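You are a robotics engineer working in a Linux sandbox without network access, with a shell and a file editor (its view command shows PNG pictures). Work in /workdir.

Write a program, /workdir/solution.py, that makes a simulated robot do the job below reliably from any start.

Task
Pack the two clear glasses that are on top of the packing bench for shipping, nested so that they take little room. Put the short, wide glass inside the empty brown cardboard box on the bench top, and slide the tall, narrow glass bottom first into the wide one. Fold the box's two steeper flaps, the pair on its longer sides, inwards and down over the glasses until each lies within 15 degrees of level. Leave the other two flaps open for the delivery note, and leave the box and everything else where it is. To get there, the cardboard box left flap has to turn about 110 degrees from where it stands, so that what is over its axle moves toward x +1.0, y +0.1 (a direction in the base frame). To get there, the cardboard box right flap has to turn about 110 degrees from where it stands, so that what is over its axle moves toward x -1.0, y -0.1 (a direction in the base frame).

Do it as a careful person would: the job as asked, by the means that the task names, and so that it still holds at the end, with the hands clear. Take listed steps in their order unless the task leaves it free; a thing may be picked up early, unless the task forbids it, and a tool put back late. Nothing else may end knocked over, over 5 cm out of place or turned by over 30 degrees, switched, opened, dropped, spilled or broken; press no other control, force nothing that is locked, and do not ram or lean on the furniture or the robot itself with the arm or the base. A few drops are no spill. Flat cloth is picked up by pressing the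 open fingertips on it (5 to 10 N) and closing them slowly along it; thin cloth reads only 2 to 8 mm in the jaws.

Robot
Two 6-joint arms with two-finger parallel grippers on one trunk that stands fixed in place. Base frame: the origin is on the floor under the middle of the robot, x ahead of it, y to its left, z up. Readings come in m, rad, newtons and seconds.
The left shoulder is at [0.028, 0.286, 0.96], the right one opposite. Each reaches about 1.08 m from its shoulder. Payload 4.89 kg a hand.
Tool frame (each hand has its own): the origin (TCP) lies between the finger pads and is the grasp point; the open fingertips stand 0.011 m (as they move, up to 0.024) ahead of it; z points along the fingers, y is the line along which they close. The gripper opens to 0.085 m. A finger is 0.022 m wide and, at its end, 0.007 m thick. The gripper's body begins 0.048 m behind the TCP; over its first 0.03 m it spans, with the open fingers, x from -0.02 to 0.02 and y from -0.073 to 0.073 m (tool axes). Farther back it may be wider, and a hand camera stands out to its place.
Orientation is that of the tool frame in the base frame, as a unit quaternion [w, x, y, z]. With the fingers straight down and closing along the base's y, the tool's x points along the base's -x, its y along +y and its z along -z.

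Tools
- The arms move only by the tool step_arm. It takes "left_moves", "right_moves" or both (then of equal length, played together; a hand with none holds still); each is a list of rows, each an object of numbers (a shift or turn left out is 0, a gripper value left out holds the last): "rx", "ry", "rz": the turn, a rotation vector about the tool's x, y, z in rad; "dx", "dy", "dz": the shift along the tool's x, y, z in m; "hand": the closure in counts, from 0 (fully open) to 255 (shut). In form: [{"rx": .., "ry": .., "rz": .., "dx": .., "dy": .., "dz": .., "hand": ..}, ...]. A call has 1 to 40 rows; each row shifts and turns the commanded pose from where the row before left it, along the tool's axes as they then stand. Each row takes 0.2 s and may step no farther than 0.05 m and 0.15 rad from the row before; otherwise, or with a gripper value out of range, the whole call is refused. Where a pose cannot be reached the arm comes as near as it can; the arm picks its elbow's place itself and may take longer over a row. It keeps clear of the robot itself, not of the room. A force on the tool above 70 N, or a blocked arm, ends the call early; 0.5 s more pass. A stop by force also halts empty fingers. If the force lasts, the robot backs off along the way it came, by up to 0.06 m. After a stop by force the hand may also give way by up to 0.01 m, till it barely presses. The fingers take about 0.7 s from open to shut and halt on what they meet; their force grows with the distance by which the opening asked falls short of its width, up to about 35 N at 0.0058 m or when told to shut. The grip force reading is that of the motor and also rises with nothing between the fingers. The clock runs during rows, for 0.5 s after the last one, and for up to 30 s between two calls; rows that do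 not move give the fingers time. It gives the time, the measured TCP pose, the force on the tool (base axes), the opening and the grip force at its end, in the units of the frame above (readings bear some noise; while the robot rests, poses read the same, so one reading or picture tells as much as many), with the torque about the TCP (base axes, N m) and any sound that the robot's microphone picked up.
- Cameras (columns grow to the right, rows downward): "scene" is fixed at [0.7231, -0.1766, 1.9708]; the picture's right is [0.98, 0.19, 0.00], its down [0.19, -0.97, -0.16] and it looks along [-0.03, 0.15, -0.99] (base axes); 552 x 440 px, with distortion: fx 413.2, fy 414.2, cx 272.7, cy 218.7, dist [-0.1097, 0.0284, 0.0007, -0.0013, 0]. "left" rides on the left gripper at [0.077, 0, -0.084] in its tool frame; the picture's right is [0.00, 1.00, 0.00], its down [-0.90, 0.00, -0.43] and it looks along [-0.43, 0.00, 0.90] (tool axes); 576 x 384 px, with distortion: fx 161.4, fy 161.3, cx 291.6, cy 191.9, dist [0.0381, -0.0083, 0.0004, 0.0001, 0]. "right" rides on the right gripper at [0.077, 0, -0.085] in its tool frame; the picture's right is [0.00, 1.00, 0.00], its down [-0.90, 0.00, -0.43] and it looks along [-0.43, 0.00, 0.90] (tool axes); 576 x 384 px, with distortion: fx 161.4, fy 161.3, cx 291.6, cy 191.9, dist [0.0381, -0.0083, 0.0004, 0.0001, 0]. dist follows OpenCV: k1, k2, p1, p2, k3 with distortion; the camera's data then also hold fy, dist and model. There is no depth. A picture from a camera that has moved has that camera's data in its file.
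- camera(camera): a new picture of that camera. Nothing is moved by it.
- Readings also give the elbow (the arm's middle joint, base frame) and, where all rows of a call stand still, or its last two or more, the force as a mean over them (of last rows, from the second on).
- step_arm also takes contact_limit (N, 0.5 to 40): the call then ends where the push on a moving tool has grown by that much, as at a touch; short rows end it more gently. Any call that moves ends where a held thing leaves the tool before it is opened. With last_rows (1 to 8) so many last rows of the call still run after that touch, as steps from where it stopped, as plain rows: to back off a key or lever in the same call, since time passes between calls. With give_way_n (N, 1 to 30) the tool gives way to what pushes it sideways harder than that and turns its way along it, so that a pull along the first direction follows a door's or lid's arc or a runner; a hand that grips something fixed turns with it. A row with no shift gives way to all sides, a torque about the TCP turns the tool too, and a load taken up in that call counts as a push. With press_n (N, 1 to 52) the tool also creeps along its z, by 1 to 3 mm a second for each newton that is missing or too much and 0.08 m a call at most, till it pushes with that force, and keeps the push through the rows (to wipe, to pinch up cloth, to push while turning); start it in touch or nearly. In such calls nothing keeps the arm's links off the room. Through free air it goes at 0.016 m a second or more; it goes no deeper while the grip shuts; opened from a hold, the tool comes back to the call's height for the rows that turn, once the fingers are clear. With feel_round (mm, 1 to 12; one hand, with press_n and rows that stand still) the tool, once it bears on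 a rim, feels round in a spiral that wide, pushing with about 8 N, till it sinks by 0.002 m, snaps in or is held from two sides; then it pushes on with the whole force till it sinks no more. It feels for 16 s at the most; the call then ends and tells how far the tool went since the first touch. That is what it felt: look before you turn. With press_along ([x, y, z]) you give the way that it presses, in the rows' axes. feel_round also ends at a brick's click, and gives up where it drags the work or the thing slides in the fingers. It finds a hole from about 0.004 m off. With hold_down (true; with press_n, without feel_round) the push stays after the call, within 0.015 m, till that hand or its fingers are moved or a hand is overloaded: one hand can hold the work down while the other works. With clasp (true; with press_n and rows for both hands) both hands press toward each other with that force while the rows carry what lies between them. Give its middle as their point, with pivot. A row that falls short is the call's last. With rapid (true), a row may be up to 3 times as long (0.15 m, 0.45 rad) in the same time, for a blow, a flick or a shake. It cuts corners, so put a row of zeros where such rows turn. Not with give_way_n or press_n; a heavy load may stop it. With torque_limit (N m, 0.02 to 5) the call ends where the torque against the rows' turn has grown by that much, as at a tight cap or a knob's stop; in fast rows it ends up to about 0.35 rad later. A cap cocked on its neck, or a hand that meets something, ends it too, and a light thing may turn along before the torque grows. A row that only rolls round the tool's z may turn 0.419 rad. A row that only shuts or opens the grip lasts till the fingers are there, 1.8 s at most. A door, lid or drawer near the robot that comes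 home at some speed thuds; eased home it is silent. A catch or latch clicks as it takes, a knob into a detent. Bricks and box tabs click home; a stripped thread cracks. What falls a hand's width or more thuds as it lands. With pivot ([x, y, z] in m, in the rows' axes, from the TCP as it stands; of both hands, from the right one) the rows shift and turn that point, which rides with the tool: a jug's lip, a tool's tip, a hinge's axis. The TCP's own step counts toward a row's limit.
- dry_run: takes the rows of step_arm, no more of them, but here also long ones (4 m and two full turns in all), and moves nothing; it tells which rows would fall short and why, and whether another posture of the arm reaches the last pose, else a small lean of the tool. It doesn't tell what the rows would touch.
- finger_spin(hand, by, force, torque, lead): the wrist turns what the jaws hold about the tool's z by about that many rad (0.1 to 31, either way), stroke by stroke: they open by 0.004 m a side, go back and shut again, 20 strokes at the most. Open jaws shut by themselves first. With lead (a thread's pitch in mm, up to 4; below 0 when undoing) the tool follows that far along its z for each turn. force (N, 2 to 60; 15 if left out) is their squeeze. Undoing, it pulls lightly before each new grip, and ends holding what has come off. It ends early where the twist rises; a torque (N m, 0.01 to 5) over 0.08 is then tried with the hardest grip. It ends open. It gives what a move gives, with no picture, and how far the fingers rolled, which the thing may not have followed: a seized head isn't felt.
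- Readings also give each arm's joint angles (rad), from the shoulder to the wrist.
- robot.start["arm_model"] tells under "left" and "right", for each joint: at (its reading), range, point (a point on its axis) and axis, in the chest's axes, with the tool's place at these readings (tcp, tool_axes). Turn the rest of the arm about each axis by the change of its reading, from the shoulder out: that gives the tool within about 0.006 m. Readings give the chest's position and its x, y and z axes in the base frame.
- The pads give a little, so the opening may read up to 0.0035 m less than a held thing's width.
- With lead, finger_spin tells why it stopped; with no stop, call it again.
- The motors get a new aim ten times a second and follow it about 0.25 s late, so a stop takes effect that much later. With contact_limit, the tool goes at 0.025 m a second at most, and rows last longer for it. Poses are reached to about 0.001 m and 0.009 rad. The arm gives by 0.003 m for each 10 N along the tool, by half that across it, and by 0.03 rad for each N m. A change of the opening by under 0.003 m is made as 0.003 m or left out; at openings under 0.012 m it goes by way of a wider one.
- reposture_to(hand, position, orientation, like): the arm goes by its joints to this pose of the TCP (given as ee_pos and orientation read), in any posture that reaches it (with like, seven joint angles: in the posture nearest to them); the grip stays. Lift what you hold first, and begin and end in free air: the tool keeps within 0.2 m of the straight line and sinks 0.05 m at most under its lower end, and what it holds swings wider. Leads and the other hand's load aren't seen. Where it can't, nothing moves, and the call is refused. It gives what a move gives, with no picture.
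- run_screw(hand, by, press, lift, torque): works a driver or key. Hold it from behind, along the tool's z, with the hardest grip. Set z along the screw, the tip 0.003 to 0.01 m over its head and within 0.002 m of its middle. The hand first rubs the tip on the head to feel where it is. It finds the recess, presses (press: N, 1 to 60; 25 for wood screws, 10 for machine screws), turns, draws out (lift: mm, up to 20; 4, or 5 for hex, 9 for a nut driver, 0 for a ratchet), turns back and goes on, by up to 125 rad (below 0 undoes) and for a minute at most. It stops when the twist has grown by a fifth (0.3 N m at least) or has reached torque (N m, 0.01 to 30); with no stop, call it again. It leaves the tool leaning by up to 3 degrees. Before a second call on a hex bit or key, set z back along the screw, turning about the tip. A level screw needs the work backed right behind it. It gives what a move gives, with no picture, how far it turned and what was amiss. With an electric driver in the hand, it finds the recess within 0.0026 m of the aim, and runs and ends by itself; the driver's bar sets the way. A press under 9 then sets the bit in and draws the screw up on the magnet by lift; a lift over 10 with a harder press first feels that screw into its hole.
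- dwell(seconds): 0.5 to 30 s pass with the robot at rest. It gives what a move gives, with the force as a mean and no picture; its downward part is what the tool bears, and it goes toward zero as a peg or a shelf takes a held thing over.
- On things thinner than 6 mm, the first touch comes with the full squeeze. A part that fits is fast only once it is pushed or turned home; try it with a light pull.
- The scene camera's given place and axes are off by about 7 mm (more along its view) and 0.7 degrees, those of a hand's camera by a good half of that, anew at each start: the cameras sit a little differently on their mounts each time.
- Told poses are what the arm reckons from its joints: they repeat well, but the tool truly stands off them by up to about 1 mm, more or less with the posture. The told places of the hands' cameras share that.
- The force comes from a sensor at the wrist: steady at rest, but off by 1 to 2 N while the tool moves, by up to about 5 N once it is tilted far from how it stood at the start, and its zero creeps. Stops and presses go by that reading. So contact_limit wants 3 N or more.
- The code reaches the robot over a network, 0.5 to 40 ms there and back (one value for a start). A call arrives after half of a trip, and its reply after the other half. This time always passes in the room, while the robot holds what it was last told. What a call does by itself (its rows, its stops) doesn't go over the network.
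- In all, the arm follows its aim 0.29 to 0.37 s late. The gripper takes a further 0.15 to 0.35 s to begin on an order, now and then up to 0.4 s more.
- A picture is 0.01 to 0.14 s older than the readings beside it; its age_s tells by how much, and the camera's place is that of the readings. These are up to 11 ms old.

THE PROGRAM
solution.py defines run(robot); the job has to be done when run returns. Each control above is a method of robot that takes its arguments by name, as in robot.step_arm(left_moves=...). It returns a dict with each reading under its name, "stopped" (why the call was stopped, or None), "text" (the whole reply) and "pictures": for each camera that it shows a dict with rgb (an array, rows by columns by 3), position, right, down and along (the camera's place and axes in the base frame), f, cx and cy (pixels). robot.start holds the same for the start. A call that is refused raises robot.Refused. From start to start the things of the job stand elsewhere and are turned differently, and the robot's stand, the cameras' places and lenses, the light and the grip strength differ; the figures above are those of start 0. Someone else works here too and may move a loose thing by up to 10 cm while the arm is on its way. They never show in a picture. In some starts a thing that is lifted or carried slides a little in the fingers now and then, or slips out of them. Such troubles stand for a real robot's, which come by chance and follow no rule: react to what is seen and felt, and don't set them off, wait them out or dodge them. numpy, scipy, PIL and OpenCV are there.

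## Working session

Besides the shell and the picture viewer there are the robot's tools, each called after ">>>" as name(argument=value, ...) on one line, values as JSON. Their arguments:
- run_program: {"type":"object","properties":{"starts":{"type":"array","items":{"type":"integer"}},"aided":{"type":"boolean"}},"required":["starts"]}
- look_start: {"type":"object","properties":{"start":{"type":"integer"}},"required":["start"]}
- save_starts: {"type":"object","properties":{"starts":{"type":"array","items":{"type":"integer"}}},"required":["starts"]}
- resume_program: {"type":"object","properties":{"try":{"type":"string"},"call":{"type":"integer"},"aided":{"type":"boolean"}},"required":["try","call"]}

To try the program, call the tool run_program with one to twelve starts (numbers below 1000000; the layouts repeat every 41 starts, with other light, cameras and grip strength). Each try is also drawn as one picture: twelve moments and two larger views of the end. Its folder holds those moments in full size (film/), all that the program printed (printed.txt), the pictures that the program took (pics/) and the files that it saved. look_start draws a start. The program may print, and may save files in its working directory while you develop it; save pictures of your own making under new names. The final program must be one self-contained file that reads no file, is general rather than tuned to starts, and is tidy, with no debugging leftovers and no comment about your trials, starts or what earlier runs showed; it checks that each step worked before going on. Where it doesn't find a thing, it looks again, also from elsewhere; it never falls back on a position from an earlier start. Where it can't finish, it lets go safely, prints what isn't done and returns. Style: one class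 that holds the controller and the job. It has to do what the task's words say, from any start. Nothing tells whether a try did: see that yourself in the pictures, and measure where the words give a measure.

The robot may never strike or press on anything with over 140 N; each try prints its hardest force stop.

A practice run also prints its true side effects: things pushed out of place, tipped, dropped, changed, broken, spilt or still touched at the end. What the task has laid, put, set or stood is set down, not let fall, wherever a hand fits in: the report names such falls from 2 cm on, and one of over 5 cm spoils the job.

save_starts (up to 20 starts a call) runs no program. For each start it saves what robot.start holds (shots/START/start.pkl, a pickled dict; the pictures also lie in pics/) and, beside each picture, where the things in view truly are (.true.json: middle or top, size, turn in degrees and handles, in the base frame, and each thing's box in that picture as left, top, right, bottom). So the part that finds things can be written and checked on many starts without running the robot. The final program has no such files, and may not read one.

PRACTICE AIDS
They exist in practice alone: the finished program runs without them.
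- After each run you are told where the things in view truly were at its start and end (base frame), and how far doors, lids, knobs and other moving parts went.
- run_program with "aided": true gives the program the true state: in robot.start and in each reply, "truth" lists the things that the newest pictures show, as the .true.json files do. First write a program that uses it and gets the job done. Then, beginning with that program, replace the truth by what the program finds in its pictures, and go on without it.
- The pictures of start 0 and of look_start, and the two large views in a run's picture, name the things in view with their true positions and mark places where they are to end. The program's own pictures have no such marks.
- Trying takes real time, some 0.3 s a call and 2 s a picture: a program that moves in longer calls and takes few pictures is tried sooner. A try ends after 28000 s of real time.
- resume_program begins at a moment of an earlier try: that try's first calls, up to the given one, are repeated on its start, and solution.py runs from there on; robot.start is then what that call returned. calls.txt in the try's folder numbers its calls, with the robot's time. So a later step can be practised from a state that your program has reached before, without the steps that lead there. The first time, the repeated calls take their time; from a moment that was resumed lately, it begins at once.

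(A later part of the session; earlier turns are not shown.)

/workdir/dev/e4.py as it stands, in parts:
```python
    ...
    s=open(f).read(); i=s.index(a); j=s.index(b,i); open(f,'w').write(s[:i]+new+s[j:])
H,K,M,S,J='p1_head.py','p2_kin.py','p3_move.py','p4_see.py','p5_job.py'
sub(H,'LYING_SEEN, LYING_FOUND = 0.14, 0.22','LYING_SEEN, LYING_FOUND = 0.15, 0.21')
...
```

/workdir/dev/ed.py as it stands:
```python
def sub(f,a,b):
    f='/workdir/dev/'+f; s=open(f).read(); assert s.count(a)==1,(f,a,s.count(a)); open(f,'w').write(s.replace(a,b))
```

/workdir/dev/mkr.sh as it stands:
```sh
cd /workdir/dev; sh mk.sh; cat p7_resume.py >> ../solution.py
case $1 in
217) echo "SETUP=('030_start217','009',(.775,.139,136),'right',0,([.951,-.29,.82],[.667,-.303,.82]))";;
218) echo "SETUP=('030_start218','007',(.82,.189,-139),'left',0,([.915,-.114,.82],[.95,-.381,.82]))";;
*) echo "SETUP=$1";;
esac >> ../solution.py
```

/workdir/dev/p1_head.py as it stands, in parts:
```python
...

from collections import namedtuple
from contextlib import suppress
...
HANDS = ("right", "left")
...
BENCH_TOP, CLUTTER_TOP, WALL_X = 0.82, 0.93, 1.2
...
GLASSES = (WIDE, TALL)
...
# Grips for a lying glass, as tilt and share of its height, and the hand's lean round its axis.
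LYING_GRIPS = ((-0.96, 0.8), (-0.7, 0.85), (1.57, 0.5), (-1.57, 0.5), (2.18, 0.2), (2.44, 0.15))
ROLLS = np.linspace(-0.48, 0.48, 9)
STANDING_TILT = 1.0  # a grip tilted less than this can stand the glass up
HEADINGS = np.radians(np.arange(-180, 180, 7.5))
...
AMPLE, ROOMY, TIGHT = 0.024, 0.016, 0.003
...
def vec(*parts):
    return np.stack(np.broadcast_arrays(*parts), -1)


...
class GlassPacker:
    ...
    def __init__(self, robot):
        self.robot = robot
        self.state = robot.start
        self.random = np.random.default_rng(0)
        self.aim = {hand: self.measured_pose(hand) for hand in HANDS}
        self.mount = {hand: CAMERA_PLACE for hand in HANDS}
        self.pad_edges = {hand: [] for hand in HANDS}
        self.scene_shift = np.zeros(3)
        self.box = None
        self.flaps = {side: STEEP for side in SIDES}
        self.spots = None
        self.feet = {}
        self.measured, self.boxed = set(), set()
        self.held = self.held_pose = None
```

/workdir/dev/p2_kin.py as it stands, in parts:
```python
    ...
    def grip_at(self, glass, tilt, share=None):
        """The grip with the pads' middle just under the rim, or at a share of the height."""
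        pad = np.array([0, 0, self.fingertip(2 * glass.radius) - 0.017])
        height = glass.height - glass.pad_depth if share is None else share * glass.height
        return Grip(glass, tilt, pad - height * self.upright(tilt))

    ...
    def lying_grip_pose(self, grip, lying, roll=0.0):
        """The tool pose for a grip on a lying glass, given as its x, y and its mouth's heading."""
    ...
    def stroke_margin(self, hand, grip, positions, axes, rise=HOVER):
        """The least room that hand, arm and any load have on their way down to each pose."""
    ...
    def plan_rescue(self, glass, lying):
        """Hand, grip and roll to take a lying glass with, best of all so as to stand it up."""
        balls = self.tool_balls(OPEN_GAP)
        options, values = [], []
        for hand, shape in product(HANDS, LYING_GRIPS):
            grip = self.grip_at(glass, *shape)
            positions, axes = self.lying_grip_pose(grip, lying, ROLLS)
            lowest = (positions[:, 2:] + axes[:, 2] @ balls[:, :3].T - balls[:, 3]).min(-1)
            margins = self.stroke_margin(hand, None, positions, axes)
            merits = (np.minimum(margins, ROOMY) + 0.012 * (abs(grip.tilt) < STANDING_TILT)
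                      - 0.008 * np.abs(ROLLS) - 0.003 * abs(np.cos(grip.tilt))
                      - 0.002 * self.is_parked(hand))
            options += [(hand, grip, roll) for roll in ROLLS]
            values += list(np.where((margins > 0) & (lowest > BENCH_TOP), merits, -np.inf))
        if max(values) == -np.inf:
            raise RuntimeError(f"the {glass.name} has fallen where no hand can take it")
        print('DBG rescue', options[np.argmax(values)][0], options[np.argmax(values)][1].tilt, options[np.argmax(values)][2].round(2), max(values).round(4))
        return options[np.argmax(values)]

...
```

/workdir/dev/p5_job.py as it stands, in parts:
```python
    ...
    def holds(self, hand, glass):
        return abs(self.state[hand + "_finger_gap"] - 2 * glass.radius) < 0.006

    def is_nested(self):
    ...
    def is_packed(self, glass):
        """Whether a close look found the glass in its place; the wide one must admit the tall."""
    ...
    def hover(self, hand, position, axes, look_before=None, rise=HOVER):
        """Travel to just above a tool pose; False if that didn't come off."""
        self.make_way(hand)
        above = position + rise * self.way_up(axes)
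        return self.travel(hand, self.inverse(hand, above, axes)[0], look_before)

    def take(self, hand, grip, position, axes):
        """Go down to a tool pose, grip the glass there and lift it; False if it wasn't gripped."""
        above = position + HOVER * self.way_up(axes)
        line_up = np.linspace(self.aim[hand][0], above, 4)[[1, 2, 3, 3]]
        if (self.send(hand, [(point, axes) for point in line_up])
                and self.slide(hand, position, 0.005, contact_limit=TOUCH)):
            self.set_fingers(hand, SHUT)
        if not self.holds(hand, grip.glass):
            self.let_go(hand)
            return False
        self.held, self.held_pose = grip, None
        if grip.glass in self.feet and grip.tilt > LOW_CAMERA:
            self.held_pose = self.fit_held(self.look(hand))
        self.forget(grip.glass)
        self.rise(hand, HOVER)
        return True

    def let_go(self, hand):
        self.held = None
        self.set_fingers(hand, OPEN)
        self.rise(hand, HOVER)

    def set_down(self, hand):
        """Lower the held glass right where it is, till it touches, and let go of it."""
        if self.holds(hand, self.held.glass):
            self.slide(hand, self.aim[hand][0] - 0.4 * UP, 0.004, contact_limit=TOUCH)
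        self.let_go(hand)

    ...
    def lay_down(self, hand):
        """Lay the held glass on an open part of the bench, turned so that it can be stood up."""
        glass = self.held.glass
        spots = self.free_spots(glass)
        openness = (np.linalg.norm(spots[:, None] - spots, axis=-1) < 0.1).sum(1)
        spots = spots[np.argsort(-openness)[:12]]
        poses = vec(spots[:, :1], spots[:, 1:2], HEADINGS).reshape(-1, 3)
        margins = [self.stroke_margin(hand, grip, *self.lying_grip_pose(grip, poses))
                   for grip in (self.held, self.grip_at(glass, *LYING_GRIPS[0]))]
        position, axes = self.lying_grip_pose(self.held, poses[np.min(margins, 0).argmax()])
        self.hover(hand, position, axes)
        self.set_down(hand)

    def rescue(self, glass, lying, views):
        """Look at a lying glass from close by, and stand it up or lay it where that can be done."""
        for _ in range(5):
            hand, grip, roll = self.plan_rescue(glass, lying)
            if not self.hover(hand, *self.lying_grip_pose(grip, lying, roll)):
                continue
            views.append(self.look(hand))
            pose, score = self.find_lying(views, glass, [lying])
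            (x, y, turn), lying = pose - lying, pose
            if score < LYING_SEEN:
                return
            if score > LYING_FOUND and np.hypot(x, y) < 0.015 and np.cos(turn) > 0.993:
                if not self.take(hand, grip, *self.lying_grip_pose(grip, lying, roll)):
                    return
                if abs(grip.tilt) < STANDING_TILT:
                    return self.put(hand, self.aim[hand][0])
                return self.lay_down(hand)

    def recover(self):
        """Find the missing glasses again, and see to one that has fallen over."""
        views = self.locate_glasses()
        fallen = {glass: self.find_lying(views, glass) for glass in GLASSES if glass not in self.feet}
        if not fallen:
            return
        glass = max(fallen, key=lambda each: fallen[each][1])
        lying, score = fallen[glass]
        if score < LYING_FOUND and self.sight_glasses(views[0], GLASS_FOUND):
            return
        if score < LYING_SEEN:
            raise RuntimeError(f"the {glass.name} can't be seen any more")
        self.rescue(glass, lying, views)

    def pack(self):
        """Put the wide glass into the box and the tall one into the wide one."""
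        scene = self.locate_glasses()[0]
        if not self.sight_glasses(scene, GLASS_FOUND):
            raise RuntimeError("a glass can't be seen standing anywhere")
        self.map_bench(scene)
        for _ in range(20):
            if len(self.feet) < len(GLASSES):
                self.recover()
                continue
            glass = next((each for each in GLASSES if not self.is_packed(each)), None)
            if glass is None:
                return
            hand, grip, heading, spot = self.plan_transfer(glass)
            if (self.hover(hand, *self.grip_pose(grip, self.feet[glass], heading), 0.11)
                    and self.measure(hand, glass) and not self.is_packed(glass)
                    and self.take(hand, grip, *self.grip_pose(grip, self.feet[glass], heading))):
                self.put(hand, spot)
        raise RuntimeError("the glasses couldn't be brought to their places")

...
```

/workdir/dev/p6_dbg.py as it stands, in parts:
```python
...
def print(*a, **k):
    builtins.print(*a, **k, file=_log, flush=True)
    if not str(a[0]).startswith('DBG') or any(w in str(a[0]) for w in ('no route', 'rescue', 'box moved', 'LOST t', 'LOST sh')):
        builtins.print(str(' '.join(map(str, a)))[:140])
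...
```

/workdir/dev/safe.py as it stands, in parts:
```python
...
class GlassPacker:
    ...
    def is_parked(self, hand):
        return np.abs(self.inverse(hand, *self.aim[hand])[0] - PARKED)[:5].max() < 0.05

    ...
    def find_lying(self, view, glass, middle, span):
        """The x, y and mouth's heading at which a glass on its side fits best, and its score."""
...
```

```bash
cd /workdir; cat dev/p4_see.py
```

```text
    # ---------------------------------------------------------------- pictures

    @staticmethod
    def contours(shade):
        """A picture's edges and its thin dark lines, as vectors at twice their normal's angle."""
        def slope(image, sigma, x, y):
            return ndimage.gaussian_filter(image, (sigma, sigma, 0), (y, x, 0), mode="nearest")

        x, y = slope(shade, 1.0, 1, 0), slope(shade, 1.0, 0, 1)
        tensor = cv2.GaussianBlur(vec(x * x - y * y, 2 * x * y, x * x + y * y).mean(2), (0, 0), 0.7)
        contrast = np.sqrt(tensor[..., 2:]) + 1e-6
        edges = tensor[..., :2] / (contrast * (contrast + 0.02))

        grey = shade.mean(-1, keepdims=True)
        x, y, xx, yy, xy = (slope(grey, 1.2, *order)
                            for order in ((1, 0), (0, 1), (2, 0), (0, 2), (1, 1)))
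        spread = np.hypot(xx - yy, 2 * xy) + 1e-9
        depth = np.maximum(xx + yy + spread - np.hypot(x, y), 0) / 2
        return edges, np.dstack([xx - yy, 2 * xy]) * depth / ((depth + 0.012) * spread)

    def view(self, camera, picture):
        """A picture made ready for fitting outlines to it, from the camera's corrected place."""
        shade = np.log(picture["rgb"].astype(np.float32) + 12)
        lens = tuple(map(float, (picture["f"], picture["fy"], picture["cx"], picture["cy"],
                                 *picture["dist"][:4])))
        arms = [self.arm_balls(hand, self.inverse(hand, *self.aim[hand])[0],
                               self.tool_balls(self.gap(hand), self.held)) for hand in HANDS]
        view = View(camera, CAMERA_PLACE, CAMERA_AXES, lens, shade, *self.contours(shade), arms)
        if camera == "scene":
            return view._replace(position=picture["position"] + self.scene_shift,
                                 axes=vec(picture["right"], picture["down"], picture["along"]))
        if self.gap(camera) > OPEN_GAP - 0.001:
            self.calibrate(view)
        position, axes = self.measured_pose(camera)
        return view._replace(position=position + axes @ self.mount[camera], axes=axes @ CAMERA_AXES)

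    def look(self, camera):
        return self.view(camera, self.robot.camera(camera=camera)["pictures"][camera])

    @staticmethod
    def project(view, points):
        local = (points - view.position).astype(np.float32) @ view.axes.astype(np.float32)
        depth = np.maximum(local[..., 2], 1e-3)
        x, y = local[..., 0] / depth, local[..., 1] / depth
        fx, fy, cx, cy, k1, k2, p1, p2 = view.lens
        square = np.minimum(x * x + y * y, 5)
        gain = 1 + square * (k1 + k2 * square) + 2 * (p1 * y + p2 * x).clip(-0.01, 0.01)
        return fx * (x * gain + p2 * square) + cx, fy * (y * gain + p1 * square) + cy

    def match(self, view, field, curves):
        """How well a contour in the picture runs along each segment of the curves (-1 to 1)."""
        x, y = self.project(view, curves)
        dx, dy = np.diff(x), np.diff(y)
        middles = vec(x[..., 1:] - dx / 2, y[..., 1:] - dy / 2).reshape(len(curves), -1, 2)
        found = cv2.remap(field, middles, None, cv2.INTER_LINEAR).reshape(*dx.shape, 2)
        return ((found[..., 0] * (dy * dy - dx * dx) - 2 * found[..., 1] * dx * dy)
                / (dx * dx + dy * dy + 1e-6))

    def fit(self, score, field, blur, candidates, spread):
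        """The best candidate and its score: sifted on the blurred field, refined on the sharp."""
        soft = cv2.GaussianBlur(field, (0, 0), blur)
        scores = np.concatenate([score(soft, candidates[first:first + 4000])
                                 for first in range(0, len(candidates), 4000)])
        best, cost = self.search(lambda trials: -score(field, trials),
                                 candidates[np.argsort(-scores)[:30]], spread, count=120)
        return best, -cost

    def calibrate(self, view):
        """Find where a hand's camera sits on its mount from the outlines of the open pads."""
        x, y, back, tip = 0.0108, 0.0427, -0.027, 0.0086
        side = np.array([(x, y + 0.006, back), (x, y, back), (x, y, tip), (-x, y, tip),
                         (-x, y, back)])
        front = np.array([(x, y, tip), (x, y + 0.006, tip), (x, y + 0.006, back)])
        edges = np.concatenate([np.linspace(line[:-1], line[1:], 9, axis=1)
                                for line in (side, front)])
        edges = np.concatenate([edges, edges * [1, -1, 1]])

        def score(field, shifts):
            return self.match(view, field, edges - shifts[:, None, None]).mean((1, 2))

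        self.pad_edges[view.camera].append(view.edges)
        shift, _ = self.fit(score, np.mean(self.pad_edges[view.camera], 0), 1.5,
                            grid(*[np.linspace(-0.014, 0.014, 21)] * 3), 0.001)
        self.mount[view.camera] = CAMERA_PLACE + shift

    def visible(self, view, points, boards):
        """Which points are in the picture, behind none of the boards, the arms and their load."""
        x, y = self.project(view, points)
        height, width = view.shade.shape[:2]
        shown = (x > 1) & (x < width - 2) & (y > 1) & (y < height - 2)
        rays = points - view.position
        lengths = np.linalg.norm(rays, axis=-1)
        for corner, corner_a, corner_b in boards[:, [0, 1, 3]]:
            a, b = corner_a - corner, corner_b - corner
            share = (corner - view.position) @ np.cross(a, b) / (rays @ np.cross(a, b) + 1e-12)
            hit = view.position + share[..., None] * rays - corner
            within = (np.abs(vec(hit @ a / (a @ a), hit @ b / (b @ b)) - 0.5) < 0.5).all(-1)
            shown &= ~(within & (share > 0) & ((1 - share) * lengths > 0.008))
        for centres, radii in view.arms:
            centres = centres - view.position
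            along = unit(rays) @ centres.T
            shown &= ~((along > 0.04) & (along < lengths[..., None])
                       & (dot(centres, centres) - along ** 2 < radii ** 2)).any(-1)
        return shown

    # ---------------------------------------------------------------- seeing the box

    @staticmethod
    def board(out, hinge, half_width, angle, length):
        """Corners, in the box's axes, of a board that leans outward by an angle from a hinge."""
        along = half_width * np.cross(UP, out)
        tip = hinge + length * (np.sin(angle) * out + np.cos(angle) * UP)
        return np.array([hinge - along, tip - along, tip + along, hinge + along])

    def flap_board(self, side, angle):
        out = vec(side, 0, 0)
        return self.board(out, HALF_U * out + BOX_TOP * UP, FLAP_HALF_WIDTH, angle, FLAP_LENGTH)

    def boards(self):
        """The steep flaps, the shallow flaps and the four walls."""
        shallow = [self.board(out, HALF_V * out + (BOX_TOP + 0.004) * UP, HALF_U - 0.0015, SHALLOW,
                              FLAP_LENGTH) for out in vec(0, SIDES, 0)]
        walls = [self.board(out, reach * out + BOX_TOP * UP, width, np.pi, BOX_TOP - BENCH_TOP)
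                 for outs, reach, width in ((vec(SIDES, 0, 0), HALF_U, HALF_V),
                                            (vec(0, SIDES, 0), HALF_V, HALF_U)) for out in outs]
        steep = [self.flap_board(side, self.flaps[side]) for side in SIDES]
        return np.array(steep + shallow + walls)

    @staticmethod
    def outlines(boards, steps):
        """Points along each board's edges; the hinge comes last."""
        return np.linspace(boards, np.roll(boards, -1, -2), steps + 1, axis=-2)

    @staticmethod
    def middles(curves):
        return (curves[..., 1:, :] + curves[..., :-1, :]) / 2

    def placed(self, boxes, points):
        """Points given in the box's axes, in the base frame for each pose of the box."""
        across, along = self.box_axes(boxes)
        axes = np.stack(np.broadcast_arrays(across, along, UP), -2)
        moved = points.reshape(-1, 3) @ axes + (boxes * [1, 1, 0])[..., None, :]
        return moved.reshape(*boxes.shape[:-1], *points.shape)

    def find_box(self, view, middle, span):
        """The pose of the box, within a span of the middle, that fits its flaps' outlines best."""
        edges = self.outlines(self.boards()[:4], 4)
        steps = (np.arange(-reach, reach, 0.0125) for reach in span)
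        poses = middle + grid(*steps, np.radians(np.arange(-90, 90, 5)))

        def score(field, boxes):
            return self.match(view, field, self.placed(boxes, edges)).mean((1, 2, 3))

        blur = 0.0042 * view.lens[0] / max(view.position[2] - BOX_TOP, 0.1)
        return self.fit(score, view.edges, blur, poses, np.array([0.008, 0.008, 0.05]))[0]

    def fit_box(self, view, guess):
        """A pose of the box refined by all its edges in view, or None if they don't bear it out."""
        boards = self.boards()
        edges = self.outlines(boards, 8)
        edges = np.concatenate([*edges[:4], *edges[4:6, :3], edges[6:, 1]])
        points = self.placed(guess, self.middles(edges))
        shown = self.visible(view, points, self.placed(guess, boards))
        if shown.sum() < 80:
            return None

        def score(field, boxes):
            return self.match(view, field, self.placed(boxes, edges))[:, shown].mean(-1)

        near = grid(*[np.linspace(-0.028, 0.028, 15)] * 2, np.linspace(-0.06, 0.06, 5))
        box, value = self.fit(score, view.edges, 1.5, guess + near, np.array([0.003, 0.003, 0.02]))
        print('DBG    box', view.camera, shown.sum(), round(value, 2), box.round(4))
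        return box if value > BOX_SEEN else None

    def flap_angle(self, side, views):
        """The angle at which a steep flap shows its outline and, within it, plain cardboard."""
        angles = np.radians(np.arange(-93, 66, 1.0))
        boards = self.placed(self.box, np.array([self.flap_board(side, angle) for angle in angles]))
        edges = self.outlines(boards, 10)[:, :3]
        shares = grid(np.linspace(0.1, 0.9, 13), np.linspace(0.1, 0.9, 7))
        face = boards[:, :1] + shares @ (boards[:, [1, 3]] - boards[:, :1])
        others = np.delete(self.placed(self.box, self.boards()), SIDES.index(side), 0)
        outline, outline_count, marks, face_count = 0, 10, 0, 1
        for view in views:
            shown = self.visible(view, self.middles(edges), others)
            bare = self.visible(view, face, others)
            soft = cv2.GaussianBlur(view.edges, (0, 0), 1.2)
            outline += (self.match(view, soft, edges) * shown).sum((1, 2))
            images = view.shade.mean(-1), np.linalg.norm(view.edges, axis=-1)
            shade, contrast = (cv2.remap(image, *self.project(view, face), cv2.INTER_LINEAR)
                               for image in images)
            usual = (shade * bare).sum(1) / np.maximum(bare.sum(1), 1)
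            marks += ((np.abs(shade - usual[:, None]) + contrast) * bare).sum(1)
            outline_count += shown.sum((1, 2))
            face_count += bare.sum(1)
        return angles[(outline / outline_count - marks / face_count).argmax()]

    # ---------------------------------------------------------------- seeing the glasses

    @staticmethod
    def ring(radius, height, steps=48):
        angles = np.linspace(0, 2 * np.pi, steps + 1)
        return vec(radius * np.cos(angles), radius * np.sin(angles), height)

    def in_box(self, points):
        u, v, _ = self.box_coordinates(points)
        return (np.abs(u) < HALF_U) & (np.abs(v) < HALF_V)

    def standing(self, glass, places):
        """The glass's foot points at these places: on the bench, in the box, or nested."""
        feet = vec(places[..., 0], places[..., 1], BENCH_TOP)
        feet[..., 2] = np.where(self.in_box(feet), BOX_FLOOR, BENCH_TOP)
        if glass is TALL and WIDE in self.feet:
            nested = np.linalg.norm((feet - self.feet[WIDE])[..., :2], axis=-1) < WIDE.radius
            feet[..., 2] += NESTED_RISE * (nested & self.in_box(feet))
        return feet

    def find_glass(self, view, glass, middle, span):
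        """The foot point, within a span of the middle, whose rim fits best, and its score.

        A rim is mostly a dark line against the bench, and mostly an edge in the dim box.
        """
        rim = self.ring(glass.rim, glass.height)
        pixel = np.linalg.norm(middle + glass.height * UP - view.position) / view.lens[0]
        steps = (np.arange(-reach, reach, min(1.6 * pixel, 0.004)) for reach in span)
        feet = self.standing(glass, middle[:2] + grid(*steps))
        if glass not in self.boxed:
            feet = feet[~self.in_box(feet)]
        for other, foot in self.feet.items():
            if other is not glass:
                apart = np.linalg.norm((feet - foot)[:, :2], axis=-1)
                feet = feet[(apart > 0.05) | (apart < NESTED_OFFSET) & self.in_box(foot)]
        if len(feet) == 0:
            return middle, 0

        def score(field, trials):
            rims, share = trials[:, None] + rim, np.where(self.in_box(trials), 0.7, 0.3)
            return (share * self.match(view, field[..., :2], rims).mean(-1)
                    + (1 - share) * self.match(view, field[..., 2:], rims).mean(-1))

        foot, value = self.fit(score, np.dstack([view.edges, view.lines]), 0.7, feet,
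                               np.array([pixel, pixel, 0]))
        print('DBG    glass', view.camera, glass.name[:5], span[0], round(value, 2), foot.round(4))
        return foot, value

    def lying_match(self, view, tint, glass, poses):
        """How well a glass on its side, at each x, y and heading of its mouth, fits a view.

        The first score is for the bench's tint being paler in its outline, the second for contours.
        """
        heel, half = glass.heel[0], glass.height / 2
        centres = vec(poses[:, 0], poses[:, 1], BENCH_TOP + (glass.rim + heel) / 2 + 0.001)
        along = unit(vec(np.cos(poses[:, 2]), np.sin(poses[:, 2]), (glass.rim - heel) / (2 * half)))
        across = unit(np.cross(along, centres - view.position))
        facing = np.cross(along, across) * np.sign(dot(along, centres - view.position))[:, None]
        axes = np.stack([across, facing, along], 1)
        ends = np.array([self.ring(glass.rim, half, 16), self.ring(*glass.sole, 16) - half * UP])
        sides = vec(np.outer(SIDES, np.linspace(heel, glass.rim, 7)), 0,
                    np.linspace(glass.heel[1] - half, half, 7))
        outline = np.vstack([ends[0, :9], *sides[:, 1:-1], -self.ring(heel, half, 12)[:7]]) @ axes
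        inner, outer = (cv2.remap(tint, *self.project(view, centres[:, None] + scale * outline),
                                  cv2.INTER_LINEAR, borderValue=9) for scale in (0.78, 1.22))
        paling = inner - outer
        likeness = np.clip(np.minimum(paling / 0.04, 3 - paling / 0.1), -1, 1)
        flanks, rings = (sum(share * self.match(view, field, centres[:, None, None]
                                                + curves @ axes[:, None]).mean(-1)
                             for share, field in ((0.3, view.edges), (0.7, view.lines)))
                         for curves in (sides, ends))
        return vec((likeness * (np.abs(paling) < 0.3) * (np.abs(outer) < 0.15)).mean(-1),
                   0.15 * flanks.min(-1) + 0.2 * flanks.mean(-1) + 0.7 * rings.mean(-1))

    def find_lying(self, views, glass, hints=()):
        """The x, y and mouth's heading at which a glass on its side fits best, and its score.

        Each view that shows a place counts the more, the nearer and steeper it looks at it.
        """
        boards = self.placed(self.box, self.boards())
        tinted = []
        for view in views:
            tint = cv2.GaussianBlur(view.shade[..., 2] - view.shade[..., 0], (0, 0), 1)
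            x, y = self.project(view, self.spots[self.visible(view, self.spots, boards)])
            if len(x):
                tinted.append((view, tint - np.median(tint[y.astype(int), x.astype(int)])))

        def cost(poses, contours=1):
            centres = vec(poses[:, 0], poses[:, 1], BENCH_TOP + glass.radius)
            total, weights = np.zeros(len(poses)), 0.5
            for view, tint in tinted:
                rays = view.position - centres
                weight = view.lens[0] / 350 * rays[:, 2] ** 2 / dot(rays, rays) ** 1.5
                weight *= self.visible(view, centres, boards)
                total += weight * (self.lying_match(view, tint, glass, poses) @ [0.25, contours])
                weights += weight
            return (self.room_distance(centres) < 0.02) + self.in_box(centres) - total / weights

        steps = (np.arange(-reach, reach, 0.008) for reach in BENCH_SPAN)
        poses = BENCH_MIDDLE * [1, 1, 0] + grid(*steps, np.radians(np.arange(0, 180, 15)))
        costs = np.concatenate([cost(part, 0) for part in np.array_split(poses, 30)])
        spread = np.array([0.004, 0.004, 0.1])
        pose, _ = self.search(cost, np.vstack([poses[np.argsort(costs)[:60]], *hints]), spread)
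        near = pose + grid(*[np.linspace(-0.012, 0.012, 9)] * 2, np.linspace(-0.2, 0.2, 5))
        pose, value = min((self.search(cost, near + [0, 0, turn], spread / 2)
                           for turn in (0, np.pi)), key=lambda found: found[1])
        print('DBG    lying', len(views), round(-value, 2), pose.round(4))
        return pose, -value

    def fit_held(self, view):
        """The held glass in its hand's view: x and z of its rim's middle, and its tilt.

        The last such pose stands unless another fits clearly better.
        """
        view = view._replace(position=self.mount[view.camera], axes=CAMERA_AXES)
        glass, tilt, foot = self.held
        rings = np.array([self.ring(glass.rim, 0), self.ring(*glass.heel) - glass.height * UP])

        def score(field, poses):
            x, z, lean = poses.T[..., None, None]
            across, aside, up = np.moveaxis(rings, -1, 0)
            points = vec(x + across * np.cos(lean) + up * np.sin(lean), aside,
                         z + across * np.sin(lean) - up * np.cos(lean))
            return (self.match(view, field[..., :2], points).mean(-1) @ [0.4, 0.2]
                    + 0.4 * self.match(view, field[..., 2:], points[:, 0]).mean(-1)
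                    - 1.5 * (poses[:, 2] - tilt) ** 2)

        x, _, z = foot + glass.height * self.upright(tilt)
        near = grid(np.arange(-0.012, 0.0121, 0.0015), np.arange(-0.009, 0.027, 0.0015),
                    np.radians(np.arange(-12, 13, 3)))
        field = np.dstack([view.edges, view.lines])
        spread = np.array([0.001, 0.001, 0.03])
        pose, value = self.fit(score, field, 0.7, [x, z, tilt] + near, spread)
        print('DBG    held', round(value, 2), ((pose - [x, z, tilt]) * [1e3, 1e3, 57.3]).round(1), self.held_pose is not None and (value - score(field, self.held_pose[None])[0]).round(2))
        if self.held_pose is None:
            return pose
        clearly_better = value > max(GLASS_SEEN, score(field, self.held_pose[None])[0] + 0.14)
        return pose if clearly_better else self.held_pose

    def map_bench(self, scene):
        """Note the spots where the bench is bare for a glass's width and more all round."""
        x, y = (np.arange(middle - reach, middle + reach, 0.01)
                for middle, reach in zip(BENCH_MIDDLE, BENCH_SPAN))
        cells = vec(x[:, None], y, BENCH_TOP)
        colour = cv2.remap(cv2.GaussianBlur(scene.shade, (0, 0), 1), *self.project(scene, cells),
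                           cv2.INTER_LINEAR)
        boards = self.placed(self.box, self.boards())
        shown = self.visible(scene, cells, boards) & ~self.in_box(cells)
        to_glass = np.min([np.linalg.norm(cells - foot, axis=-1) for foot in self.feet.values()], 0)
        colour -= np.median(colour[to_glass < 0.09], 0)
        brightness = colour.mean(-1)
        tint = np.linalg.norm(colour - brightness[..., None], axis=-1)
        bare = shown & (tint < 0.09) & (brightness > -0.7) & (brightness < 0.4) | (to_glass < 0.065)
        roomy = ndimage.distance_transform_edt(np.pad(bare, 1))[1:-1, 1:-1] > 5.5
        self.spots = np.vstack([cells[::3, ::3][roomy[::3, ::3]], *self.feet.values()])

    # ---------------------------------------------------------------- keeping track

    def tour(self):
        """Views of the bench from one place after another, the scene camera's first."""
        for hand in HANDS:
            self.park(hand)
        yield self.look("scene")
        for hand, x, y, heading in VANTAGES:
            self.make_way(hand)
            middle = BENCH_MIDDLE if self.box is None else self.box
            joints, spare = self.inverse(hand, vec(middle[0] + x, middle[1] + y, VANTAGE_HEIGHT),
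                                         self.tool_axes(heading, VANTAGE_TILT))
            if self.joint_margin(joints, spare) > 0 and self.travel(hand, joints):
                yield self.look(hand)

    def locate_box(self):
        """Find the box, measure it with a hand's camera, and correct the scene camera by that."""
        in_scene = None
        for view in self.tour():
            box = None if self.box is None else self.fit_box(view, self.box)
            if box is None:
                box = self.fit_box(view, self.find_box(view, BENCH_MIDDLE * [1, 1, 0], BENCH_SPAN))
            if box is None:
                continue
            self.box = box
            if view.camera == "scene":
                in_scene = box
                continue
            if in_scene is not None and np.linalg.norm((box - in_scene)[:2]) < 0.04:
                self.scene_shift = (box - in_scene) * [1, 1, 0]
            return
        raise RuntimeError("the box can't be seen")

    def sight_glasses(self, view, least):
        """Note the missing glasses that a view shows standing, plainest first; True if all are."""
        while len(self.feet) < len(GLASSES):
            found = {glass: self.find_glass(view, glass, BENCH_MIDDLE, BENCH_SPAN)
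                     for glass in GLASSES if glass not in self.feet}
            glass = max(found, key=lambda each: found[each][1])
            if found[glass][1] < least:
                return False
            self.feet[glass] = found[glass][0]
        return True

    def locate_glasses(self):
        """Look from one place after another until no glass is missing; the views that it took.

        Clutter can mislead the far scene camera, so only its plain matches count here.
        """
        views = []
        for view in self.tour():
            if views:
                self.track_box(view, views[0])
            views.append(view)
            if self.sight_glasses(view, GLASS_PLAIN if view.camera == "scene" else GLASS_FOUND):
                break
        return views

    def box_drift(self, box):
        """How far a corner of the box moves, at most, if the box is taken to be here instead."""
        return np.linalg.norm((box - self.box)[:2]) + 0.16 * abs(box[2] - self.box[2])

    def track_box(self, near, scene):
        """Refine the box's pose, or find it again if it was moved; True if it changed much."""
        for view in (near, scene):
            box = self.fit_box(view, self.box)
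            drift = np.inf if box is None else self.box_drift(box)
            if drift < 0.018:
                if view is near:
                    self.box = (self.box + box) / 2
                return view is near and drift > 0.008
        for view in (scene, near):
            box = self.fit_box(view, self.find_box(view, self.box, (0.12, 0.12)))
            if box is not None:
                print('DBG box moved', self.box, box)
                for glass in [each for each, foot in self.feet.items() if self.in_box(foot)]:
                    self.forget(glass)
                self.box = box
                return True
        return False

    def track_glass(self, glass, near, scene):
        """Check a standing glass, and seek it if its place is empty; True if it is elsewhere.

        Only a clear match may change the known place, and in the box only a hand's camera.
        """
        known = self.feet[glass]
        rim = known + self.ring(glass.rim, glass.height)
        boards = self.placed(self.box, self.boards())
        views = [near] if self.in_box(known) else [near, scene]
        looks = [(view, 0.02) for view in views if self.visible(view, rim, boards).mean() > 0.6]
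        if looks:
            looks += [(view, 0.12) for view in reversed(views)]
        for view, span in looks:
            foot, score = self.find_glass(view, glass, known, (span, span))
            refines = view is near and glass not in self.measured
            elsewhere = np.linalg.norm((foot - known)[:2]) > (0.01 if refines else 0.014)
            if score < (GLASS_FOUND if elsewhere else GLASS_SEEN):
                continue
            if elsewhere or refines:
                if elsewhere: print('DBG glass moved', glass.name, view.camera, known.round(3), foot.round(3))  # DBG
                self.feet[glass] = foot
                self.measured.discard(glass)
            return elsewhere
        return False

    def track_held(self, view):
        """Follow the held glass if it has slid or turned in the fingers; True if it has."""
        pose = self.fit_held(view)
        (x, z, turn), self.held_pose = pose - self.held_pose, pose
        glass, tilt, foot = self.held
        top = foot + glass.height * self.upright(tilt) + [x, 0, z]
        self.held = Grip(glass, tilt + turn, top - glass.height * self.upright(tilt + turn))
        if x: print('DBG slid', glass.name, np.round([x * 1e3, z * 1e3, turn * 57.3], 1))  # DBG
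        return np.linalg.norm(self.held.foot - foot) > 0.003

    def glance(self, hand):
        """Check on everything by a hand's camera and the scene's; True if plans are out of date."""
        near, scene = self.look(hand), self.look("scene")
        changes = [self.track_box(near, scene)]
        if not self.is_nested():
            changes += [self.track_glass(glass, near, scene) for glass in list(self.feet)]
        if self.held is not None and self.held_pose is not None:
            changes.append(self.track_held(near))
        return any(changes)

    def measure(self, hand, glass):
        """Measure a glass from just above it; False if it isn't about where it should be."""
        known = self.feet[glass]
        for _ in range(2):
            foot, score = self.find_glass(self.look(hand), glass, known, (0.02, 0.02))
            if score > GLASS_SEEN:
                self.feet[glass] = foot
                self.measured.add(glass)
                return np.linalg.norm(foot - known) < 0.012
            self.rise(hand, 0.035)
        if not self.track_glass(glass, self.look(hand), self.look("scene")):
            print('DBG LOST sight', glass.name)
            self.forget(glass)
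        return False

    def forget(self, glass):
        self.feet.pop(glass, None)
        self.measured.discard(glass)
```

View /workdir/view/m.png

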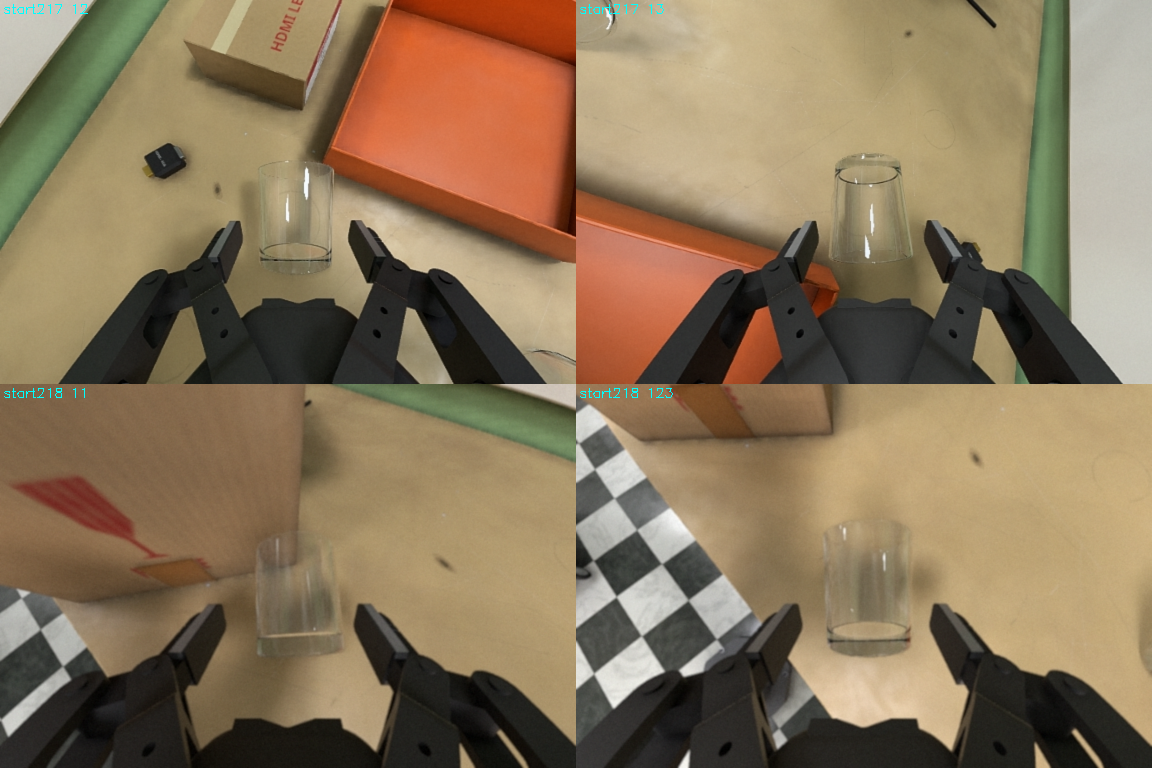

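```bash
cd /workdir; ls runs | tail -20; grep -v "send\|look\|  box\|  glass" runs/038_start218/log.txt | head -80; cat dev/ed.py dev/data.py dev/offl.py dev/r7.py
```

```text
034_start5
034_start6
034_start7
034_start8
034_start9
035_start11
035_start12
035_start13
035_start14
035_start2
035_start3
035_start5
035_start8
036_start0
036_start17
036_start217
036_start218
036_start236
037_start217
038_start218
DBG LOST short wide glass [ 0.70561767 -0.08244822  1.05610462]
DBG LOST sight short wide glass
DBG  route left clear [ 67.2  67.2 115. ]
DBG  route right clear [115.2 105.  105. ]
DBG box moved [0.82       0.189      0.71558499] [0.84006106 0.20961879 0.86649583]
DBG  route right clear [108.7  39.1  39.1]
DBG  route right clear [ 39.1  39.1 115. ]
DBG  route left clear [115.1  57.   57. ]
DBG  route left clear [ 57.3  57.3 126.8]
DBG  route left clear [126.7 126.7 168. ]
DBG    lying 6 0.28 [0.8191 0.0217 0.672 ]
DBG rescue left 2.44 0.0 0.0137
DBG  route left clear [168.  35.  35.]
DBG    lying 7 0.38 [0.8242 0.0195 0.7141]
DBG  route left clear [-10.1 -10.1   2.5]
DBG  route left clear [ 35.  35. 115.]
DBG  route right clear [114.8  91.4 103.4]
DBG  route right clear [103.2  38.1  38.1]
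DBG  route right clear [ 38.1  38.1 115. ]
DBG  route left clear [114.9  55.8  55.8]
DBG  route left clear [ 55.9  55.9 126.7]
DBG  route left clear [126.8 126.8 167.7]
DBG    lying 6 0.3 [0.8303 0.0239 0.8724]
DBG rescue left 2.44 0.0 0.0137
DBG  route left clear [167.7  35.   35. ]
DBG    lying 7 0.36 [0.8308 0.0214 0.8248]
DBG  route left clear [ 35.  35. 115.]
DBG  route right clear [114.8 103.  103. ]
DBG  route right clear [103.   37.9  37.9]
DBG  route right clear [ 37.9  37.9 115. ]
DBG  route left clear [115.1  55.8  55.8]
DBG  route left clear [ 56.   56.  126.7]
DBG  route left clear [126.9 126.8 167.5]
DBG    lying 6 0.3 [0.8275 0.0226 0.8832]
DBG rescue left 2.44 0.0 0.0137
DBG  route left clear [167.4  35.   35. ]
DBG    lying 7 0.38 [0.831  0.023  0.8233]
DBG  route left clear [ 35.  35. 115.]
DBG  route right clear [114.9  92.8 102.9]
DBG  route right clear [103.1  37.8  37.8]
DBG  route right clear [ 37.9  37.9 115. ]
DBG  route left clear [115.   55.6  55.6]
DBG  route left clear [ 55.6  55.6 126.7]
DBG  route left clear [126.8 126.7 167.4]
DBG    lying 6 0.29 [0.8261 0.0195 0.8954]
DBG rescue left 2.44 0.0 0.0137
DBG  route left clear [167.4  35.   35. ]
DBG    lying 7 0.35 [0.8309 0.0248 0.7842]
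DBG  route left clear [ 35.  35. 115.]
DBG  route right clear [114.9 102.7 102.7]
DBG  route right clear [102.8  37.5  37.5]
DBG  route right clear [ 37.5  37.5 115. ]
DBG  route left clear [114.9  55.5  55.5]
DBG  route left clear [ 55.5  55.5 126.7]
DBG  route left clear [126.8 126.7 167.4]
DBG    lying 6 0.28 [0.824  0.0208 0.8579]
DBG rescue left 2.44 0.0 0.0137
DBG  route left clear [167.4  35.   35. ]
DBG    lying 7 0.34 [0.829  0.0279 0.8101]
DBG  route left clear [ 35.  35. 115.]
DBG  route right clear [114.7  90.2 102.8]
DBG  route right clear [102.8  37.6  37.6]
DBG  route right clear [ 37.6  37.6 115. ]
DBG  route left clear [115.1  55.3  55.3]
DBG  route left clear [ 55.2  55.2 126.7]
DBG  route left clear [126.7 126.6 167.3]
DBG    lying 6 0.27 [0.8227 0.0243 0.8862]
DBG rescue left 2.44 0.0 0.0137
DBG  route left clear [167.2  35.   35. ]
DBG    lying 7 0.36 [0.8287 0.0272 0.8346]
DBG  route left clear [ 35.  35. 115.]
DBG  route right clear [114.9  97.8 102.7]
DBG  route right clear [102.7  37.6  37.6]
DBG  route right clear [ 37.4  37.4 115. ]
DBG  route left clear [114.9  55.4  55.4]
DBG  route left clear [ 55.4  55.4 126.7]
DBG  route left clear [126.9 126.8 167.4]
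DBG    lying 6 0.3 [0.8242 0.0237 0.8854]
DBG rescue left 2.44 0.0 0.0137
DBG  route left clear [167.4  35.   35. ]
def sub(f,a,b):
    f='/workdir/dev/'+f; s=open(f).read(); assert s.count(a)==1,(f,a,s.count(a)); open(f,'w').write(s.replace(a,b))
import pickle,glob,cv2,numpy as np,json,os
def snap(f):
    d=pickle.load(open(f,'rb')); d['pic']['rgb']=cv2.imdecode(d['pic']['rgb'],1); d['file']=f
    for k in ('position','right','down','along'): d['pic'][k]=np.array(d['pic'][k],float)
    d['T']={t['name']:t for t in (d['truth'] or [])}
    return d
def snaps(run): return [snap(f) for f in sorted(glob.glob(f'/workdir/runs/{run}/snap[0-9][0-9][0-9]_*.pkl'))]
def montage(ims,cols,name,labels=None):
    h=max(i.shape[0] for i in ims); w=max(i.shape[1] for i in ims)
    rows=(len(ims)+cols-1)//cols; M=np.zeros((rows*h,cols*w,3),np.uint8)
    for k,i in enumerate(ims):
        i=np.ascontiguousarray(i if i.ndim==3 else np.dstack([i]*3)).astype(np.uint8)
        if labels: cv2.putText(i,str(labels[k]),(3,13),0,.45,(0,255,255),1)
        M[k//cols*h:k//cols*h+i.shape[0],k%cols*w:k%cols*w+i.shape[1]]=i
    cv2.imwrite(f'/workdir/view/{name}.png',M[...,::-1])
import pickle,json,time,sys,types
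import numpy as np
def load(parts=('p1_head','p2_kin'),extra=''):
    src=''.join(open(f'/workdir/dev/{p}.py').read() for p in parts)+extra
    m=types.ModuleType('m'); exec(compile(src,'sol','exec'),m.__dict__); return m
MP='''    def measured_pose(self, hand):
        w, x, y, z = self.state[hand + "_orientation"]
        return np.array(self.state[hand + "_ee_pos"]), Rotation.from_quat([x, y, z, w]).as_matrix()
'''
def truth(s):
    T={}
    for c in ['scene','left','right']:
        for t in json.load(open(f'/workdir/shots/{s}/pics/000_{c}.true.json'))['things']: T.setdefault(t['name'],t)
    return T
def packer(m,s,settruth=True):
    r=types.SimpleNamespace(start=pickle.load(open(f'/workdir/shots/{s}/start.pkl','rb')))
    g=m.GlassPacker(r); T=truth(s)
    if settruth:
        b=T['cardboard box']; g.box=np.array([*b['centre'][:2],np.radians(b['yaw'])])
        g.feet={m.WIDE:np.array([*T['tea glass']['centre'][:2],.82]),m.TALL:np.array([*T['drinking glass']['centre'][:2],.82])}
    return g
from offl import *
import os
m=load(('p1_head','p2_kin','p3_move','p4_see')); globals().update({k:v for k,v in m.__dict__.items() if not k.startswith('__')})
rng=np.random.default_rng(1)
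T=[(-.96,.8),(1.57,.5),(-1.57,.5),(2.18,.2),(-.7,.85),(2.44,.15),(-1.27,.7),(1.87,.3),(.96,.8),(-2.18,.2),(-1.57,.2),(1.57,.8),(-1.57,.8),(1.57,.2),(-.5,.85),(2.64,.15)]
ROLL=[0,-.2,.2,-.35,.35,-.5,.5]
M=[]
for s in range(41):
    if not os.path.exists(f'/workdir/shots/{s}/start.pkl'): continue
    for glass in (WIDE,WIDE,TALL):
        g=packer(m,s); f=g.feet.pop(glass)
        if glass is TALL: g.feet={}
        P=[]
        while len(P)<12:
            p=f[:2]+rng.uniform(0,.5)*(g.box[:2]-f[:2])+rng.normal(0,.11,2); h=rng.uniform(-np.pi,np.pi)
            pts=np.array([[*(p+k*np.array([np.cos(h),np.sin(h)])),.86] for k in (-.02,.02)])
            if .63<p[0]<1.12 and p[1]>-.45 and g.room_distance(pts).min()>.04 and not g.in_box(pts).any(): P.append([*p,h])
        P=np.array(P); out=np.full((len(P),len(T),len(ROLL)),-1.)
        for i,sh in enumerate(T):
            grip=g.grip_at(glass,*sh); pos,axes=g.lying_grip_pose(grip,P); c=vec(P[:,0],P[:,1],BENCH_TOP+glass.radius)
            for j,r in enumerate(ROLL):
                R=Rotation.from_rotvec(r*vec(np.cos(P[:,2]),np.sin(P[:,2]),0)).as_matrix()
                p2,a2=c+turned(R,pos-c),R@axes; way=R@UP; b=g.tool_balls(OPEN_GAP)
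                low=((p2[:,None]+b[:,:3]@np.swapaxes(a2,1,2))[...,2]-b[:,3]).min(-1)-BENCH_TOP
                for hand in HANDS:
                    mg=np.where(low>.001,1,-1.)
                    for h in (HOVER,HOVER/2,0):
                        J,sp=g.inverse(hand,p2+h*way,a2); mg=np.minimum.reduce([mg,g.joint_margin(J,sp),g.clearance(hand,J,b,(glass,))])
                    out[:,i,j]=np.maximum(out[:,i,j],mg)
        M.append(np.c_[out.reshape(len(P),-1),P,np.full(len(P),glass is WIDE)])
M=np.vstack(M); P=M[:,-4:]; M=M[:,:-4].reshape(len(M),len(T),len(ROLL)); print(M.shape)
for name,ti in (('now',[0,1,2,3]),('+.7',[0,1,2,3,4,5]),('+.5',[0,1,2,3,4,5,14,15]),('+.7+mid',range(8)),('+cam',[0,1,2,3,4,5,8,9]),('all',range(16))):
    print(name,[((M[:,list(ti),:n].max((1,2))>0.0).mean().round(3)) for n in (1,3,5,7)],'stand',[((M[:,[i for i in ti if abs(T[i][0])<1],:n].max((1,2))>0.003).mean().round(2)) for n in (1,3,5,7)])
bad=M.max((1,2))<0; print(np.histogram(P[bad,0],np.arange(.6,1.16,.1))[0],np.histogram(P[:,0],np.arange(.6,1.16,.1))[0])
```

```bash
cd /workdir/dev; cat > e5.py <<'EOF'
from ed import sub
sub('p1_head.py','from collections import namedtuple','from collections import Counter, namedtuple')
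sub('p1_head.py','(2.18, 0.2), (2.44, 0.15))','(2.18, 0.3), (2.44, 0.27))')
sub('p1_head.py','''        self.held = self.held_pose = None
''','''        self.held = self.held_pose = None
        self.rescue_tries = Counter()
''')
sub('p5_job.py','''        return abs(self.state[hand + "_finger_gap"] - 2 * glass.radius) < 0.006
''','''        """Whether the fingers stand as far apart as some part of the glass is wide."""
        return 1.6 * glass.radius < self.state[hand + "_finger_gap"] < 2 * glass.radius + 0.004
''')
sub('p5_job.py','''        if not self.holds(hand, grip.glass):
            self.let_go(hand)
            return False
        self.held, self.held_pose''','''        print('DBG  took', self.state[hand + "_finger_gap"], (self.aim[hand][0] - position).round(4))
        if not self.holds(hand, grip.glass):
            self.let_go(hand)
            return False
        self.held, self.held_pose''')
sub('p5_job.py','''        spots = spots[np.argsort(-openness)[:12]]
        poses = vec(spots[:, :1], spots[:, 1:2], HEADINGS).reshape(-1, 3)
        margins = [self.stroke_margin(hand, grip, *self.lying_grip_pose(grip, poses))
                   for grip in (self.held, self.grip_at(glass, *LYING_GRIPS[0]))]
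        position, axes = self.lying_grip_pose(self.held, poses[np.min(margins, 0).argmax()])
        self.hover(hand, position, axes)
        self.set_down(hand)
''','''        poses = vec(spots[:, :1], spots[:, 1:2], HEADINGS).reshape(-1, 3)
        positions, axes = self.lying_grip_pose(self.held, poses)
        regrip = self.lying_grip_pose(self.grip_at(glass, *LYING_GRIPS[0]), poses)
        margins = np.minimum(self.stroke_margin(hand, self.held, positions, axes),
                             np.max([self.stroke_margin(each, None, *regrip) for each in HANDS], 0))
        best = (margins + 0.0004 * np.repeat(openness, len(HEADINGS))).argmax()
        print('DBG rescue: lay down', poses[best].round(3), margins[best].round(4), openness[best // len(HEADINGS)])
        if self.hover(hand, positions[best], axes[best]) and self.holds(hand, glass):
            self.rescue_tries.clear()
        self.set_down(hand)
''')
sub('p5_job.py','''                if not self.take(hand, grip, *self.lying_grip_pose(grip, lying, roll)):
                    return
''','''                self.rescue_tries[grip.tilt] += 1
                if not self.take(hand, grip, *self.lying_grip_pose(grip, lying, roll)):
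                    return
''')
sub('p5_job.py','''        fallen = {glass: self.find_lying(views, glass) for glass in GLASSES if glass not in self.feet}
''','''        fallen = {each: self.find_lying(views, each) for each in GLASSES if each not in self.feet}
''')
sub('p5_job.py','''            glass = next((each for each in GLASSES if not self.is_packed(each)), None)
''','''            self.rescue_tries.clear()
            glass = next((each for each in GLASSES if not self.is_packed(each)), None)
''')
sub('p2_kin.py','''            merits = (np.minimum(margins, ROOMY) + 0.012 * (abs(grip.tilt) < STANDING_TILT)
                      - 0.008 * np.abs(ROLLS) - 0.003 * abs(np.cos(grip.tilt))
                      - 0.002 * self.is_parked(hand))
            options += [(hand, grip, roll) for roll in ROLLS]
            values += list(np.where((margins > 0) & (lowest > BENCH_TOP), merits, -np.inf))
''','''            tries = self.rescue_tries[grip.tilt]
            merits = (np.minimum(margins, ROOMY) + 0.012 * (abs(grip.tilt) < STANDING_TILT)
                      - 0.008 * np.abs(ROLLS) - 0.003 * abs(np.cos(grip.tilt))
                      - 0.002 * self.is_parked(hand) - 0.03 * tries)
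            possible = (margins > 0) & (lowest > BENCH_TOP) & (tries < 2)
            options += [(hand, grip, roll) for roll in ROLLS]
            values += list(np.where(possible, merits, -np.inf))
''')
EOF
python3 e5.py && sh mkr.sh 218; grep -n "send" /workdir/runs/038_start218/log.txt | sed -n 1,22p | cut -c1-200
```

```text
3:DBG   send left 5 t 89.2 [-0.4 -0.1 -0.1] [0. 0. 0.] [0.2, 0.0, -0.3] 0.0  []
6:DBG   send left 5 t 93.0 [-0.2 -0.2  0.2] [0. 0. 0.] [0.1, -0.1, 0.2] 0.0852  []
9:DBG   send left 5 t 94.8 [ 0.2 -0.1  0.3] [0. 0. 0.] [0.1, -0.3, -0.1] 0.0852  []
18:DBG   send left 20 t 100.2 [ 0.2 -0.3 -0.4] [ 2.  -0.2 -3. ] [0.0, 0.1, 0.1] 0.0852  []
22:DBG   send right 34 t 108.2 [-0.4 -0.2 -0.3] [-2.  -1.7  2.2] [0.6, 0.5, -0.7] 0.0852  []
30:DBG   send right 8 t 111.2 [ 0.2 -0.4  0.3] [-3.4 -1.8  0.1] [0.5, 1.6, -0.8] 0.0852  []
35:DBG   send right 15 t 115.5 [-0.2  0.1 -1. ] [ 1.9  3.2 -1.1] [0.4, 0.0, -0.1] 0.0852  []
37:DBG   send left 20 t 120.5 [ 0.2 -0.5 -0.2] [ 1.2 -1.5 -2.5] [0.5, 0.4, 0.7] 0.0852  []
42:DBG   send left 40 t 129.8 [-0.2 -0.2  0.5] [-0.3  0.3  2.4] [0.4, 0.4, 0.9] 0.0852  []
43:DBG   send left 10 t 132.5 [ 0.1 -1.  -0. ] [3.  1.2 5.7] [0.4, 0.2, 0.9] 0.0852  []
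48:DBG   send left 7 t 135.2 [-0.1  0.2  0.3] [ 1.8  0.4 -0.7] [0.6, 0.1, 0.9] 0.0852  []
55:DBG   send left 40 t 149.5 [ 0.2 -0.3  1. ] [-1.3  1.4  0.3] [0.4, 0.1, 0.2] 0.0852  []
56:DBG   send left 15 t 153.2 [0.5 0.  0. ] [ 1.4 -0.8 -1.5] [0.2, -0.2, 0.5] 0.0852  []
59:DBG   send left 4 t 160.2 [-0.2  0.4  0.3] [-4.5 -2.8  0.9] [0.4, -0.2, 0.1] 0.0852  []
60:DBG   send left 11 t 163.0 [-0.3  0.2  0.3] [-3.6 -2.3  0.7] [0.6, -0.1, 0.6] 0.0852  []
61:DBG   send left 6 t 167.5 [-1.1 -2.4 11.6] [ -4.7   9.6 -14.4] [-0.6, -1.4, 12.4] 0.0 stopped in row 6 (left hand): the held thing left the tool; the commanded pose is now the measured one []
63:DBG   send left 34 t 169.3 [ 38.3 117.3  35.3] [-89.7   5.8 174.5] [0.6, -0.1, -0.6] 0.0 stopped in row 5 (left hand): the held thing left the tool; the commanded pose is now the measured one []
64:DBG   send left 6 t 173.1 [-0.4 -0.3  0. ] [ 0. -0.  0.] [0.3, -0.1, -0.4] 0.0852  []
66:DBG   send left 27 t 179.5 [-1.3 -1.2  1.1] [-2.5  0.   0.3] [-0.4, -0.5, 0.0] 0.0852  []
70:DBG   send right 19 t 184.5 [-0.7  0.4  0.7] [-2.5  4.8  1.2] [0.4, 0.3, -0.6] 0.0852  []
75:DBG   send right 9 t 187.6 [0.  0.7 0.5] [ 0.7  0.6 -0.6] [0.3, 1.4, -0.9] 0.0852  []
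80:DBG   send right 16 t 192.1 [-0.2 -0.2 -0.3] [1.9 3.2 0.8] [0.2, 0.3, -0.1] 0.0852  []
```

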